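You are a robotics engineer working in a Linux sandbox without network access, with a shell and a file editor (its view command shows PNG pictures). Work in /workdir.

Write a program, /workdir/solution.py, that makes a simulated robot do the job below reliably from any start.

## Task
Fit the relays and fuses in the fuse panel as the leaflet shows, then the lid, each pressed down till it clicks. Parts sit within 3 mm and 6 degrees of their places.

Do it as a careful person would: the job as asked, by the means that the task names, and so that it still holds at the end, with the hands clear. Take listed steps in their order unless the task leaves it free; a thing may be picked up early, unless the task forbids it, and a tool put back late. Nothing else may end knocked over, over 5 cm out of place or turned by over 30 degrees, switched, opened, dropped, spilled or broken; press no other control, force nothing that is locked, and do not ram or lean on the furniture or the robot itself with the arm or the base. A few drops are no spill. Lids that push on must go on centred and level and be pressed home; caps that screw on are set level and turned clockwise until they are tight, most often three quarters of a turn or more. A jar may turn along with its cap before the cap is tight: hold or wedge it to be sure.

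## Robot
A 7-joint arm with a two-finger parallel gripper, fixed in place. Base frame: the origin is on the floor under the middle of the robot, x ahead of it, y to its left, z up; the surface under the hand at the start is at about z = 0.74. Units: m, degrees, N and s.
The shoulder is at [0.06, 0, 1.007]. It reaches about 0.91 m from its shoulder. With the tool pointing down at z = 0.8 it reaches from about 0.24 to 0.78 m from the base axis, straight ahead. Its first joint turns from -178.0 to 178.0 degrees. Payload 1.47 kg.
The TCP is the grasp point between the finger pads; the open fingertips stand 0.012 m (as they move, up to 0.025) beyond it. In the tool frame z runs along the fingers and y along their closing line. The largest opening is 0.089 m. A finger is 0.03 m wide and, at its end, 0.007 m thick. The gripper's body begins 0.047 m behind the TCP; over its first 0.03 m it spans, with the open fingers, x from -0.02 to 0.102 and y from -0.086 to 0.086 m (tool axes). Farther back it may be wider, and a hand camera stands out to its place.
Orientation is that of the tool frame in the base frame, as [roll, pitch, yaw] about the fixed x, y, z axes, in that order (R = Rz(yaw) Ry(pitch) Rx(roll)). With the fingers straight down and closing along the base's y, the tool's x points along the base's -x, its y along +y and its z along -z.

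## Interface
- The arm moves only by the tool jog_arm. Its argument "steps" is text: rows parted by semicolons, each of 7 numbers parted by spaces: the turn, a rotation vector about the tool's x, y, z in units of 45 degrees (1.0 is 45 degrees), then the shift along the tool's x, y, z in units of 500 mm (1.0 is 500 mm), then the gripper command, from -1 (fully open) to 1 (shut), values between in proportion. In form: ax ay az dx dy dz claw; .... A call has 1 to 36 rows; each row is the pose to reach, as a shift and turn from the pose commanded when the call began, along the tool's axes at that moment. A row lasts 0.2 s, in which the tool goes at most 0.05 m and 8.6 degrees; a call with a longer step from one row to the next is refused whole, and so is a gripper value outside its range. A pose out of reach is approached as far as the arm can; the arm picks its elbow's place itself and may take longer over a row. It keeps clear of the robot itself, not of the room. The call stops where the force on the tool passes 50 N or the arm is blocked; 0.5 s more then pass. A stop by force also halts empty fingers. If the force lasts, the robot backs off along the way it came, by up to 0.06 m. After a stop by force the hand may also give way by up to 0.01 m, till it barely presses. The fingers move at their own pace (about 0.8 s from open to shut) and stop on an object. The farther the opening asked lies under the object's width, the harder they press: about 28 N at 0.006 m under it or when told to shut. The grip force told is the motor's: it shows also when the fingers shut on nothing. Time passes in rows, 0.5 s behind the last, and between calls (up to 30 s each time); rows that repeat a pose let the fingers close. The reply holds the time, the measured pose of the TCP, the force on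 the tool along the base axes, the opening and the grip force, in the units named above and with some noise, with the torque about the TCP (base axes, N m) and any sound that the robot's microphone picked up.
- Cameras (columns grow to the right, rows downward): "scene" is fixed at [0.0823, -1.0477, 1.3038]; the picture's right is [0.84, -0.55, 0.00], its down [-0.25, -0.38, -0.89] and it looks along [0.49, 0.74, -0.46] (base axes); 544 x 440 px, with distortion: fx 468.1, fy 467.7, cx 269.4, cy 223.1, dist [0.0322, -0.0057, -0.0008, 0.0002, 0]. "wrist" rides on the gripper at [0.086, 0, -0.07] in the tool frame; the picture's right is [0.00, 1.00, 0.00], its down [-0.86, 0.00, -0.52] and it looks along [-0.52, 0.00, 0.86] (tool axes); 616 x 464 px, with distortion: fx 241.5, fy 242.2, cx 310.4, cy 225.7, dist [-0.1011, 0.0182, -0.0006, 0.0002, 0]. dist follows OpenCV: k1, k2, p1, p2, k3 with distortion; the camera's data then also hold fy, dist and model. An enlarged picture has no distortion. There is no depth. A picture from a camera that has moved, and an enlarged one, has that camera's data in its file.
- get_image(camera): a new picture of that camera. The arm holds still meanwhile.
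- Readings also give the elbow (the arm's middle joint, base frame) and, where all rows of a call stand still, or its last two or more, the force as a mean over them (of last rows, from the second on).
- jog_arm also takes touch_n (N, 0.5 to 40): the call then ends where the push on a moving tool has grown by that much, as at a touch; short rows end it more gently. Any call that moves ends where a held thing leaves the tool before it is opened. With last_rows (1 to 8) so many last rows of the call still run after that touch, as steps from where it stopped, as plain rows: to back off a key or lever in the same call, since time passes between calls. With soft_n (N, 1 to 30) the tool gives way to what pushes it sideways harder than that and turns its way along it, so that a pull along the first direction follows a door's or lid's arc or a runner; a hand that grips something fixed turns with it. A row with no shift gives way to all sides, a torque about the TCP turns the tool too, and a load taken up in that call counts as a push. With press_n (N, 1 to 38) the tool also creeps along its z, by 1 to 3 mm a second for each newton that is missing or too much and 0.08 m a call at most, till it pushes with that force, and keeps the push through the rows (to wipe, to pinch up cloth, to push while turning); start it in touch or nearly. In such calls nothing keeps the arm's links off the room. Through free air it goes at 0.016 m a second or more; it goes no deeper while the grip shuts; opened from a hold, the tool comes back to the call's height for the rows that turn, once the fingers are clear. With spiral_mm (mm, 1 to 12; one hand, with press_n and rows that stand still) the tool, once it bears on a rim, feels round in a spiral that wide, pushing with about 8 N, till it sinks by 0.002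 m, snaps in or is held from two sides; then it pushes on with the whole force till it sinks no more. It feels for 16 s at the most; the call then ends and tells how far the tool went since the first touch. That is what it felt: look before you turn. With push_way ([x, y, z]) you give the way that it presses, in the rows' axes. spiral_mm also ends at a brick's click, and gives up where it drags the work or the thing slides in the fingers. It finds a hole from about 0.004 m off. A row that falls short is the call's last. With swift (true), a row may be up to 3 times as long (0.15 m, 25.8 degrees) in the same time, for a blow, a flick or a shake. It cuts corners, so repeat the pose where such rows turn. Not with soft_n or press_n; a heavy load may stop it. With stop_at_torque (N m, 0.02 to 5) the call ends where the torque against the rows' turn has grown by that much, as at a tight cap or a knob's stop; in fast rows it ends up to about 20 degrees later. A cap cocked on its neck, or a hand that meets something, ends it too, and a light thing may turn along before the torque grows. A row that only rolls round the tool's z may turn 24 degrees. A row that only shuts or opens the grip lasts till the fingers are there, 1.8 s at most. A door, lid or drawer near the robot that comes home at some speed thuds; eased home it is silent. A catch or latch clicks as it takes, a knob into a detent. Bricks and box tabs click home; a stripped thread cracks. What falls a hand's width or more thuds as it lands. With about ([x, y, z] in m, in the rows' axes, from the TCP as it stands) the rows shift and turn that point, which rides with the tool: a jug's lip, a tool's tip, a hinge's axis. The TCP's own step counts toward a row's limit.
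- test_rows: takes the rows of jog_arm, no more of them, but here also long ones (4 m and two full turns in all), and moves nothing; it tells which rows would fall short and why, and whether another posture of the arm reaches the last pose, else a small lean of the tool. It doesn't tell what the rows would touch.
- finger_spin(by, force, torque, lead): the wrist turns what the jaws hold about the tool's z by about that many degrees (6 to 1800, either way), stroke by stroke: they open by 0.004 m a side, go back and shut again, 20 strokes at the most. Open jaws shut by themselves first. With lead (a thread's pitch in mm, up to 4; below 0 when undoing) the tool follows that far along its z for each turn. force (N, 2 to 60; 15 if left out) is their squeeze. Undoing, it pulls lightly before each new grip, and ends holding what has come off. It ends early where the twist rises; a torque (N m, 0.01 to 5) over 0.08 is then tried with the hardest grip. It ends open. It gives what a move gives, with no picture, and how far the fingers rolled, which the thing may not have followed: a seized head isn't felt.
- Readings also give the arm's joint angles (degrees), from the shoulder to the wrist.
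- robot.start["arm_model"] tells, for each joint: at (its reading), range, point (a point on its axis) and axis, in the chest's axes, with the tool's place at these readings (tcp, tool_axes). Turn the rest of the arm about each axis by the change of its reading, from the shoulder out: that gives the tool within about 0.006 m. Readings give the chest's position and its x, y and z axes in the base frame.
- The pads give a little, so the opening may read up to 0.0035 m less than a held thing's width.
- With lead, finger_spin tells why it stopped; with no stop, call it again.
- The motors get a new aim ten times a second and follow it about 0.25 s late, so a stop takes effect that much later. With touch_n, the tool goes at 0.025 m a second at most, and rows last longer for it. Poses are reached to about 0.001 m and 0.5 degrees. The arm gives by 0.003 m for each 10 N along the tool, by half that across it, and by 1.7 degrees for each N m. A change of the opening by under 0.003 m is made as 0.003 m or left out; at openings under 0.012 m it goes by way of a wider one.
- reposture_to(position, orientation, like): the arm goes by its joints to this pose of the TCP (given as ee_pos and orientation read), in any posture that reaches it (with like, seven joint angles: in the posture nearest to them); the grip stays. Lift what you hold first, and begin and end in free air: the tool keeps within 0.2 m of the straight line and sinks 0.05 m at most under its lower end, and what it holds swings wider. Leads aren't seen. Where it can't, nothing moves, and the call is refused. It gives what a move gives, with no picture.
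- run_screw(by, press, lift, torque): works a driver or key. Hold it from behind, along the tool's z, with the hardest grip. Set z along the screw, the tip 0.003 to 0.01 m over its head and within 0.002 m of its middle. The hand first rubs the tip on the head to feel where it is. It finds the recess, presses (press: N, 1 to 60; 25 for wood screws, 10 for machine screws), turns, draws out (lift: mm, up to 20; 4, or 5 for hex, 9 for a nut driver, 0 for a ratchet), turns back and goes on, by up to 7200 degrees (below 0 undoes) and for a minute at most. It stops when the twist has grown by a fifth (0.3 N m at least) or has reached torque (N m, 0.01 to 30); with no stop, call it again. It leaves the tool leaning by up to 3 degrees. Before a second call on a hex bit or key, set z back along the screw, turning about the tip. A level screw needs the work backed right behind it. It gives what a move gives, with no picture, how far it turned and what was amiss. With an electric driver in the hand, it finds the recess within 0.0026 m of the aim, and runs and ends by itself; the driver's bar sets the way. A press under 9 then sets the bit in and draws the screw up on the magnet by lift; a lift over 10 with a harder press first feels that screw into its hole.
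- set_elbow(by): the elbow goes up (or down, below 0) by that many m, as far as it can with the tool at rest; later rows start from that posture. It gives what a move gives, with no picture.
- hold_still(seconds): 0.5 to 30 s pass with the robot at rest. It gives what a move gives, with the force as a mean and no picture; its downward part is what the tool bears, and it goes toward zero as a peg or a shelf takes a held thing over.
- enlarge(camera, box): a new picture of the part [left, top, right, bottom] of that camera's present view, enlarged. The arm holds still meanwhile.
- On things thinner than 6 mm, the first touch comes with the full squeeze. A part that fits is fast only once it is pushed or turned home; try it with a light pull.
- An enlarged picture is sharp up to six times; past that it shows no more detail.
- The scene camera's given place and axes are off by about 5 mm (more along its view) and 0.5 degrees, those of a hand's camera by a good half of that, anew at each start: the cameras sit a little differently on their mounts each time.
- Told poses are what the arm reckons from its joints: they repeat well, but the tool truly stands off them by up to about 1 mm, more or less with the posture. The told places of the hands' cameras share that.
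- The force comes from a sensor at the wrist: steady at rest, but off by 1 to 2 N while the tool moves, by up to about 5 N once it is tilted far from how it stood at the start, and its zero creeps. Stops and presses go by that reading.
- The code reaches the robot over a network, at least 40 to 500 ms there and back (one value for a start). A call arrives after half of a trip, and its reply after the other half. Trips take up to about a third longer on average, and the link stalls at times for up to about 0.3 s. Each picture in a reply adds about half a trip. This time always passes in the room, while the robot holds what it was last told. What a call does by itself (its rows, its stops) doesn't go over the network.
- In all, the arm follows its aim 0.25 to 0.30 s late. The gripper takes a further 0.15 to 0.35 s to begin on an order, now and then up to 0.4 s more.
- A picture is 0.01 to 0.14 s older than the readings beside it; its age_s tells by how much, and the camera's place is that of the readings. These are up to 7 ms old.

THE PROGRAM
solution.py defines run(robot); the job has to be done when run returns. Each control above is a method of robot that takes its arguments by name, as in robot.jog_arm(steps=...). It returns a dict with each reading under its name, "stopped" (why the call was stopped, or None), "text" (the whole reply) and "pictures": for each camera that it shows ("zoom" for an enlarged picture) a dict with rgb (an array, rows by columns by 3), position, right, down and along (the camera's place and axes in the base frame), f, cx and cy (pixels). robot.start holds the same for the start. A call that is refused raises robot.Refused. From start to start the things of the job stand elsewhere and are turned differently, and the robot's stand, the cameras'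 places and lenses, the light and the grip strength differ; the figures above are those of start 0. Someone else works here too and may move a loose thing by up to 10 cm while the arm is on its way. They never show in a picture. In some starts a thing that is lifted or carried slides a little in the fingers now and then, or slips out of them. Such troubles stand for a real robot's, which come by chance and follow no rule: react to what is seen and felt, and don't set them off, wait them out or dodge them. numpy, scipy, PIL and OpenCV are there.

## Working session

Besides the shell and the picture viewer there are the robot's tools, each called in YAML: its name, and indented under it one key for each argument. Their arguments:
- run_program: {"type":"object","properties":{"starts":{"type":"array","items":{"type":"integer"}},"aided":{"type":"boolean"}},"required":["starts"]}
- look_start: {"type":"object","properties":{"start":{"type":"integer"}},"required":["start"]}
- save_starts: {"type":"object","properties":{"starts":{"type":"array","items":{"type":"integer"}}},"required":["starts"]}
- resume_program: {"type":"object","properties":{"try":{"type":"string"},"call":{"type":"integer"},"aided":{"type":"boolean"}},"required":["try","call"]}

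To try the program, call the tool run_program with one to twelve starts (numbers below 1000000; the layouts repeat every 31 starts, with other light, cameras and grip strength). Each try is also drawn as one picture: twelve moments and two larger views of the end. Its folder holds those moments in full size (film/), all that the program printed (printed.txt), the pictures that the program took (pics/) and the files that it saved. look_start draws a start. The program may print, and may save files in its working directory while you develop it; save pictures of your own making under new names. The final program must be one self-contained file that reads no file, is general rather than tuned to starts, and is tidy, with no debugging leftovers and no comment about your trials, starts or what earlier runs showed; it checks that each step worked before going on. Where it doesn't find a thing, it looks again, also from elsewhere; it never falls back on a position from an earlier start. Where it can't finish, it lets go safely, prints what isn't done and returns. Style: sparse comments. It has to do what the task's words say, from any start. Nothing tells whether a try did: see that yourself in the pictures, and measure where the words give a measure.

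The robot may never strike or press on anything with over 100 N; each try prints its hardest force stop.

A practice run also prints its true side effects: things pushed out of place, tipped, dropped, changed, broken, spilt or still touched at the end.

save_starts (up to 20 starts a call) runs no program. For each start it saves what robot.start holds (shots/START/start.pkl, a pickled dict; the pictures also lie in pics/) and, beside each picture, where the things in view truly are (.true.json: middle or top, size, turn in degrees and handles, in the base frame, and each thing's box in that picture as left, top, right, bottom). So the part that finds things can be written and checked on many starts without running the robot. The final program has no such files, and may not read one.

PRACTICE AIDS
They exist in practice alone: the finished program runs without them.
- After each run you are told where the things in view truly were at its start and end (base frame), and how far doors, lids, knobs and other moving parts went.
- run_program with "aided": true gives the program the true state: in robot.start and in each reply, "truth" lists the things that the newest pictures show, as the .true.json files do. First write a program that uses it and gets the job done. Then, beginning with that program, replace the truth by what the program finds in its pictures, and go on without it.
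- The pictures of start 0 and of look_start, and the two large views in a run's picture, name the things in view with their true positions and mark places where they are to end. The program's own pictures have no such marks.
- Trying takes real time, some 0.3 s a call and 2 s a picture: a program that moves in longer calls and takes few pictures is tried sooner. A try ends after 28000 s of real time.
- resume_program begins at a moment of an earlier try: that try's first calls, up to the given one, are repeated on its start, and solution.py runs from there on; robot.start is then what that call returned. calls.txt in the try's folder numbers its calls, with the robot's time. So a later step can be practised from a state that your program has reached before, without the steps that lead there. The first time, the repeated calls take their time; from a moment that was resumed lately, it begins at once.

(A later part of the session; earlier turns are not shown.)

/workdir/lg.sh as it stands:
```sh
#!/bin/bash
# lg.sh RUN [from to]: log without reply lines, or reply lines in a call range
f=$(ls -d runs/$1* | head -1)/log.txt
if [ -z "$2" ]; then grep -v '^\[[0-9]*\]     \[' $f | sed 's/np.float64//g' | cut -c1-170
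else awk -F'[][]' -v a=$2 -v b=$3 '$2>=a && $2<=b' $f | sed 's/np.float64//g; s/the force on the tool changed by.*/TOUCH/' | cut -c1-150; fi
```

```bash
cd /workdir && cp -r src old/src_024 && for r in 024_start4 024_start5; do ./lg.sh $r | grep -E "TROUBLE|pushed|pressed on|seat |recheck orange|examine .* None" | cut -c1-150 | head -70; done
```

```text
[91] PLAN black seat [325.1  374.93 751.     0.     0.    64.08] grip [325.1  374.93 784.31 175.41 -40.37  -0.  ] 0.028 0.04
[112] pushed True [-0.29  0.3  -0.78 -0.53 -0.7   0.91] [ 2.07 -0.1   4.  ]
[114] seat black relay True -0.78
[149] PLAN black seat [ 325.84 -449.81  751.      0.      0.    110.91] grip [ 325.84 -449.81  784.31   32.67 -177.01   -0.  ] 0.028 0.04
[170] pushed False [-0.65 -0.44  2.85  0.3   1.36  0.71] [ 2.11 -0.41  4.2 ]
[180] pressed on -1.47 [ 0.81 -0.17  4.76]
[182] seat black relay True -1.47
[220] PLAN flasher seat [325.98 375.82 751.     0.     0.    64.08] grip [325.98 375.82 784.33 175.41 -40.37  -0.  ] 0.027 0.039
[240] pushed True [ 0.01  0.27 -2.89  0.24 -2.23  0.57] [ 1.28 -0.29  3.76]
[242] seat flasher relay True -2.89
[261] PLAN purple seat [ 425.1  -224.84  751.      0.      0.    -12.83] grip [ 425.1  -224.84  784.31  112.26 -140.7    -0.  ] 0.028 0.04
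[280] pushed True [ 0.36  0.7  -0.29  0.38 -2.99 -0.71] [ 1.68 -0.32  3.93]
[282] seat purple relay True -0.29
[302] PLAN white seat [ 401.09 -299.58  751.      0.      0.    128.2 ] grip [ 401.09 -299.58  784.31   58.9  -170.09   -0.  ] 0.028 0.04
[323] pushed True [ 0.3  -0.62 -0.06  0.33  2.1  -0.34] [1.81 0.76 3.66]
[325] seat white relay True -0.0602
[362] PLAN yellow seat [550.7  355.57 756.59   0.     0.   180.  ] grip [ 550.7   355.57  789.89  127.27 -127.28   -0.  ] 0.029 0.041
[378] pushed True [ 0.93 -0.32  0.57 -0.11  0.04  0.27] [-0.11  0.51  1.83]
[380] seat yellow fuse True 0.569
[418] PLAN yellow seat [ 550.42  355.58  756.59   -0.     -0.   -179.98] grip [ 550.42  355.58  789.89  127.3  -127.26   -0.  ] 0.029 0.041
[436] pushed True [ 0.54 -0.84 -0.28  0.59 -1.84  0.87] [1.75 0.6  3.29]
[438] seat yellow fuse True -0.276
[476] PLAN yellow seat [550.64 355.51 756.59   0.     0.   180.  ] grip [ 550.64  355.51  789.89  127.28 -127.28   -0.  ] 0.029 0.041
[495] pushed True [-0.15 -1.06 -0.06 -1.82 -0.5  -0.3 ] [ 1.39 -0.74  2.9 ]
[497] seat yellow fuse True -0.0576
[517] PLAN green seat [550.68 355.49 756.59   0.     0.   179.99] grip [ 550.68  355.49  789.89  127.27 -127.29   -0.  ] 0.029 0.041
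[535] pushed True [ 0.75 -0.95 -0.57 -0.43 -0.56 -1.95] [ 1.46 -0.19  2.9 ]
[537] seat green fuse True -0.566
[556] PLAN green seat [550.68 355.43 756.59   0.     0.   179.99] grip [ 550.68  355.43  789.89  127.27 -127.29   -0.  ] 0.029 0.041
[577] pushed True [-0.23  0.05 -1.42  0.06  0.74 -1.25] [2.57 0.59 4.02]
[579] seat green fuse True -1.42
[583] recheck orange fuse 0.98 62.7 [-0.11  0.18 -0.55  0.07  0.14  0.01] (('orange', np.True_), array([25.08,  0.88,  1.12,  1.02], dtype=float32))
[599] PLAN orange seat [550.61 355.6  756.59   0.     0.   179.98] grip [ 550.61  355.6   789.89  127.26 -127.3    -0.  ] 0.029 0.041
[602] recheck orange fuse 0.96 38.7 [-0.76 -1.54 -0.11 -0.12  0.02  1.23] (('orange', np.True_), array([24.33,  0.89,  0.75,  1.1 ], dtype=float32))
[618] pushed True [ 0.49 -1.16  0.33 -1.32  2.18  0.2 ] [1.24 0.51 2.87]
[620] seat orange fuse True 0.325
[623] recheck orange fuse 0.525 15.8 [ 2.46  0.22 -0.92  0.01  2.2   0.02] (('orange', np.True_), array([22.88,  0.81,  1.05,  1.07], dtype=float32))
[623] TROUBLE the orange fuse is not where it was
[628] recheck orange fuse 0.533 16.8 [ 1.9   0.32 -1.13  0.02  2.38  0.05] (('orange', np.True_), array([22.46,  0.81,  1.01,  1.04], dtype=float32))
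[628] TROUBLE the orange fuse is not where it was
[650] recheck orange fuse 0.529 16.3 [ 1.12  0.25 -0.97  0.05  2.39  0.03] (('orange', np.True_), array([22.21,  0.79,  1.04,  1.09], dtype=float32))
[650] TROUBLE the orange fuse is not where it was
[655] recheck orange fuse 0.547 18.5 [ 2.3   0.3  -1.04  0.04  2.76  0.05] (('orange', np.True_), array([22.25,  0.8 ,  1.02,  1.05], dtype=float32))
[655] TROUBLE the orange fuse is not where it was
[677] recheck orange fuse 0.596 24.8 [ 1.64  0.29 -0.64  0.03  2.8   0.06] (('orange', np.True_), array([22.72,  0.81,  1.1 ,  1.07], dtype=float32))
[695] recheck orange fuse 0.982 62.9 [-0.47  0.02  0.17 -0.    0.12  0.02] (('orange', np.True_), array([17.03,  0.57,  1.15,  1.02], dtype=float32))
[712] PLAN orange seat [ 550.68  355.65  756.59   -0.     -0.   -179.99] grip [ 550.68  355.65  789.89  127.29 -127.27   -0.  ] 0.029 0.041
[716] recheck orange fuse 0.959 38.5 [-0.13 -1.46 -0.16 -0.13  0.02  0.4 ] (('orange', np.True_), array([24.73,  0.9 ,  0.74,  1.09], dtype=float32))
[733] pushed True [-0.4  -0.51 -0.55 -0.34  2.02  0.49] [2.12 0.14 3.85]
[735] seat orange fuse True -0.55
[753] PLAN red seat [550.57 355.46 756.59   0.     0.   179.98] grip [ 550.57  355.46  789.89  127.25 -127.31   -0.  ] 0.029 0.041
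[774] pushed True [ 0.9   0.   -0.07 -0.6   0.53 -0.  ] [1.58 0.77 3.89]
[776] seat red fuse True -0.0669
[794] PLAN blue seat [ 550.43  355.6   756.59   -0.     -0.   -179.99] grip [ 550.43  355.6   789.89  127.29 -127.27   -0.  ] 0.029 0.041
[814] pushed True [-0.31 -0.43 -0.14 -1.31  2.1  -0.81] [1.24 0.64 3.65]
[816] seat blue fuse True -0.142
[816] PLAN lid seat [ 658.88 -322.73  740.33    0.      0.    176.64] grip [ 658.88 -322.73  825.79  123.49 -130.96   -0.  ] 0.014 0.034
[840] pressed on -0.872 [0.67 0.33 4.09]
[842] seat lid True -0.872
[44] examine [ 459. -378.  756.] None [(22, 'black', (0.56), 0), (20, 'black', (0.66), 1), (18, 'flasher', (0.6), 1)] [239.2    0.04   0.47   0.96]
[64] examine [ 393. -693.  756.] None [(3, 'flasher', (0.43), 0), (-2, 'black', (0.39), 0), (-5, 'flasher', (0.36), 0)] [233.89   0.06   1.45   2.75]
[74] examine [ 672. -285.  756.] None [(2, 'black', (0.43), 0), (1, 'black', (0.41), 1), (-3, 'black', (0.36), 0)] [233.05   0.07   0.78   1.29]
[78] examine [246. 474. 756.] None [(-5, 'white', (0.33), 1), (-12, 'white', (0.32), 0), (-25, 'white', (0.28), 0)] [26.69  0.07  1.21  1.08]
[81] examine [879.  78. 756.] None [(-10, 'white', (0.31), 0), (-12, 'white', (0.19), 0), (-14, 'flasher', (0.18), 0)] [22.28  0.03  1.77  1.05]
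[85] examine [ 192. -327.  756.] None [(-2, 'flasher', (0.39), -1), (-9, 'white', (0.33), -1), (-14, 'white', (0.28), -1)] [33.76  0.08  1.05  1.55]
[87] examine [ 744. -474.  756.] None [(-21, 'flasher', (0.21), 0), (-24, 'flasher', (0.22), 0), (-24, 'flasher', (0.23), 0)] [202.41   0.01   0.57   
[91] examine [705. 450. 756.] None [(-11, 'black', (0.35), 0), (-16, 'black', (0.31), 0), (-26, 'white', (0.22), 0)] [5.22 0.04 0.9  1.1 ]
[93] examine [ 633. -126.  756.] None [(3, 'black', (0.42), -1), (-5, 'flasher', (0.41), 0), (-6, 'black', (0.4), 0)] [25.07  0.01  0.89  1.09]
[96] examine [ 606. -633.  756.] None [(-15, 'white', (0.3), 0), (-16, 'white', (0.29), 0), (-18, 'white', (0.29), 0)] [41.48  0.03  1.11  0.99]
[115] PLAN black seat [ 375.95 -324.91  751.      0.      0.    124.2 ] grip [ 375.95 -324.91  784.31   52.93 -172.04   -0.  ] 0.028 0.04
[136] pushed False [-0.64 -0.74  2.66  1.09  1.04  0.85] [ 2.84 -1.22  4.25]
[146] pressed on -1.62 [ 1.79 -0.35  4.87]
[148] seat black relay True -1.62
[148] TROUBLE no black relay is to be seen
[186] PLAN black seat [ 375.94 -324.21  751.      0.      0.    124.2 ] grip [ 375.94 -324.21  784.31   52.93 -172.04   -0.  ] 0.028 0.04
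[207] pushed False [-1.05 -0.62  2.6   0.18  0.79  0.08] [ 2.89 -1.28  4.18]
[218] pressed on -1.62 [ 1.92 -0.88  5.54]
[220] seat black relay True -1.62
[258] PLAN flasher seat [ 325.87 -374.75  751.      0.      0.    116.03] grip [ 325.87 -374.75  784.33   40.54 -175.38   -0.  ] 0.027 0.039
[279] pushed False [-1.01 -0.72  1.23  0.68  0.37  1.03] [ 2.98 -0.86  4.32]
[290] pressed on -1.22 [ 2.14 -0.67  6.01]
[292] seat flasher relay True -1.22
[329] PLAN purple seat [ 375.77 -324.47  751.      0.      0.    124.2 ] grip [ 375.77 -324.47  784.31   52.93 -172.04   -0.  ] 0.028 0.04
[349] pushed False [-1.05 -0.86  2.9   0.64  1.94 -0.33] [ 3.37 -1.54  4.58]
[360] pressed on -1.42 [ 2.08 -0.59  5.56]
[362] seat purple relay True -1.42
[380] PLAN white seat [ 400.12 -299.1   751.      0.      0.    128.24] grip [ 400.12 -299.1   784.31   58.96 -170.07   -0.  ] 0.028 0.04
[403] pushed False [ 1.58 -0.99  4.51  1.97  2.55  0.74] [ 2.71 -0.64  4.31]
[414] pressed on -1.42 [ 1.55 -0.89  5.11]
[416] seat white relay True -1.42
[437] PLAN yellow seat [ 550.73   55.96  756.43   -0.     -0.   -179.99] grip [ 550.73   55.96  789.73  127.29 -127.27   -0.  ] 0.029 0.041
[458] pushed False [-0.04  0.19  3.52 -0.04 -0.6  -0.32] [ 3.33 -0.73  4.3 ]
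[467] pressed on -1.52 [ 1.93 -0.23  4.24]
[469] seat yellow fuse True -1.52
[488] PLAN yellow seat [ 550.73   55.96  756.43   -0.     -0.   -179.98] grip [ 550.73   55.96  789.73  127.3  -127.25   -0.  ] 0.029 0.041
[504] pushed True [0.64 0.13 0.04 0.56 0.47 0.89] [0.98 0.8  1.96]
[506] seat yellow fuse True 0.0358
[526] PLAN yellow seat [ 551.07   56.11  756.43   -0.     -0.   -179.99] grip [ 551.07   56.11  789.73  127.3  -127.26   -0.  ] 0.029 0.041
[547] pushed False [-0.19 -0.23  3.22 -1.63 -1.76  0.73] [ 3.31 -1.82  4.55]
[556] pressed on -1.62 [ 1.88 -0.34  4.43]
[558] seat yellow fuse True -1.62
[578] PLAN green seat [551.02  55.88 756.43   0.     0.   179.98] grip [ 551.02   55.88  789.73  127.26 -127.3    -0.  ] 0.029 0.041
[600] pushed False [-0.35  0.29  2.7  -0.23  1.11 -1.03] [ 3.63 -0.99  4.42]
[609] pressed on -1.52 [ 1.93 -0.22  4.15]
[611] seat green fuse True -1.52
[630] PLAN green seat [550.71  55.88 756.43   0.     0.   180.  ] grip [ 550.71   55.88  789.73  127.28 -127.28   -0.  ] 0.029 0.041
[649] pushed True [-0.09 -0.44 -0.29  0.16  1.46  0.2 ] [ 3.04 -1.11  4.01]
[651] seat green fuse True -0.29
[656] recheck orange fuse 0.961 60.7 [-0.65  0.2   0.04  0.09  0.16 -0.01] (('orange', np.True_), array([25.37,  0.87,  1.07,  1.01], dtype=float32))
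[674] PLAN orange seat [ 550.81   55.93  756.43   -0.     -0.   -179.98] grip [ 550.81   55.93  789.73  127.3  -127.26   -0.  ] 0.029 0.041
[677] recheck orange fuse 0.971 39.4 [ 1.45 -2.08 -0.15 -0.14  0.03 -0.04] (('orange', np.True_), array([24.49,  0.88,  0.82,  1.07], dtype=float32))
[696] pushed True [ 0.3  -1.55 -0.87  0.56 -0.73 -0.6 ] [ 3.42 -0.75  3.91]
[698] seat orange fuse True -0.868
[700] recheck orange fuse 0.986 69.4 [-0.01  0.14 -0.09  0.05 -0.04  0.  ] (('orange', np.True_), array([19.21,  0.56,  1.64,  1.09], dtype=float32))
[717] recheck orange fuse 0.986 63.4 [-0.08  0.11 -0.04  0.04  0.14 -0.01] (('orange', np.True_), array([21.09,  0.64,  1.31,  0.96], dtype=float32))
[733] PLAN orange seat [ 550.88   56.09  756.43   -0.     -0.   -179.97] grip [ 550.88   56.09  789.73  127.31 -127.25   -0.  ] 0.029 0.041
[736] recheck orange fuse 0.959 38.5 [ 0.57 -1.42 -0.12 -0.14  0.03  0.57] (('orange', np.True_), array([24.56,  0.88,  0.83,  1.11], dtype=float32))
[752] pushed True [-0.25 -0.02 -0.84  1.41  1.12  0.87] [ 3.14 -1.16  3.65]
[754] seat orange fuse True -0.838
[773] PLAN red seat [550.61  56.08 756.43   0.     0.   180.  ] grip [ 550.61   56.08  789.73  127.28 -127.28   -0.  ] 0.029 0.041
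[793] pushed False [-0.65  0.11  3.52 -0.73 -1.14 -0.3 ] [ 3.42 -1.52  4.25]
[802] pressed on -1.52 [ 2.6  -1.03  3.89]
[804] seat red fuse True -1.52
[824] PLAN blue seat [ 550.73   56.01  756.43   -0.     -0.   -179.98] grip [ 550.73   56.01  789.73  127.3  -127.26   -0.  ] 0.029 0.041
[845] pushed True [ 0.78 -0.85 -1.68 -0.34 -0.61  0.85] [ 3.56 -1.26  4.14]
[847] seat blue fuse True -1.68
[847] PLAN lid seat [ 674.44 -581.69  740.16    0.      0.     13.35] grip [ 673.06 -575.9   829.11  115.93  -91.63   44.5 ] 0.014 0.034
[872] pressed on -0.72 [ 3.08 -0.98  4.31]
[874] seat lid True -0.72
```

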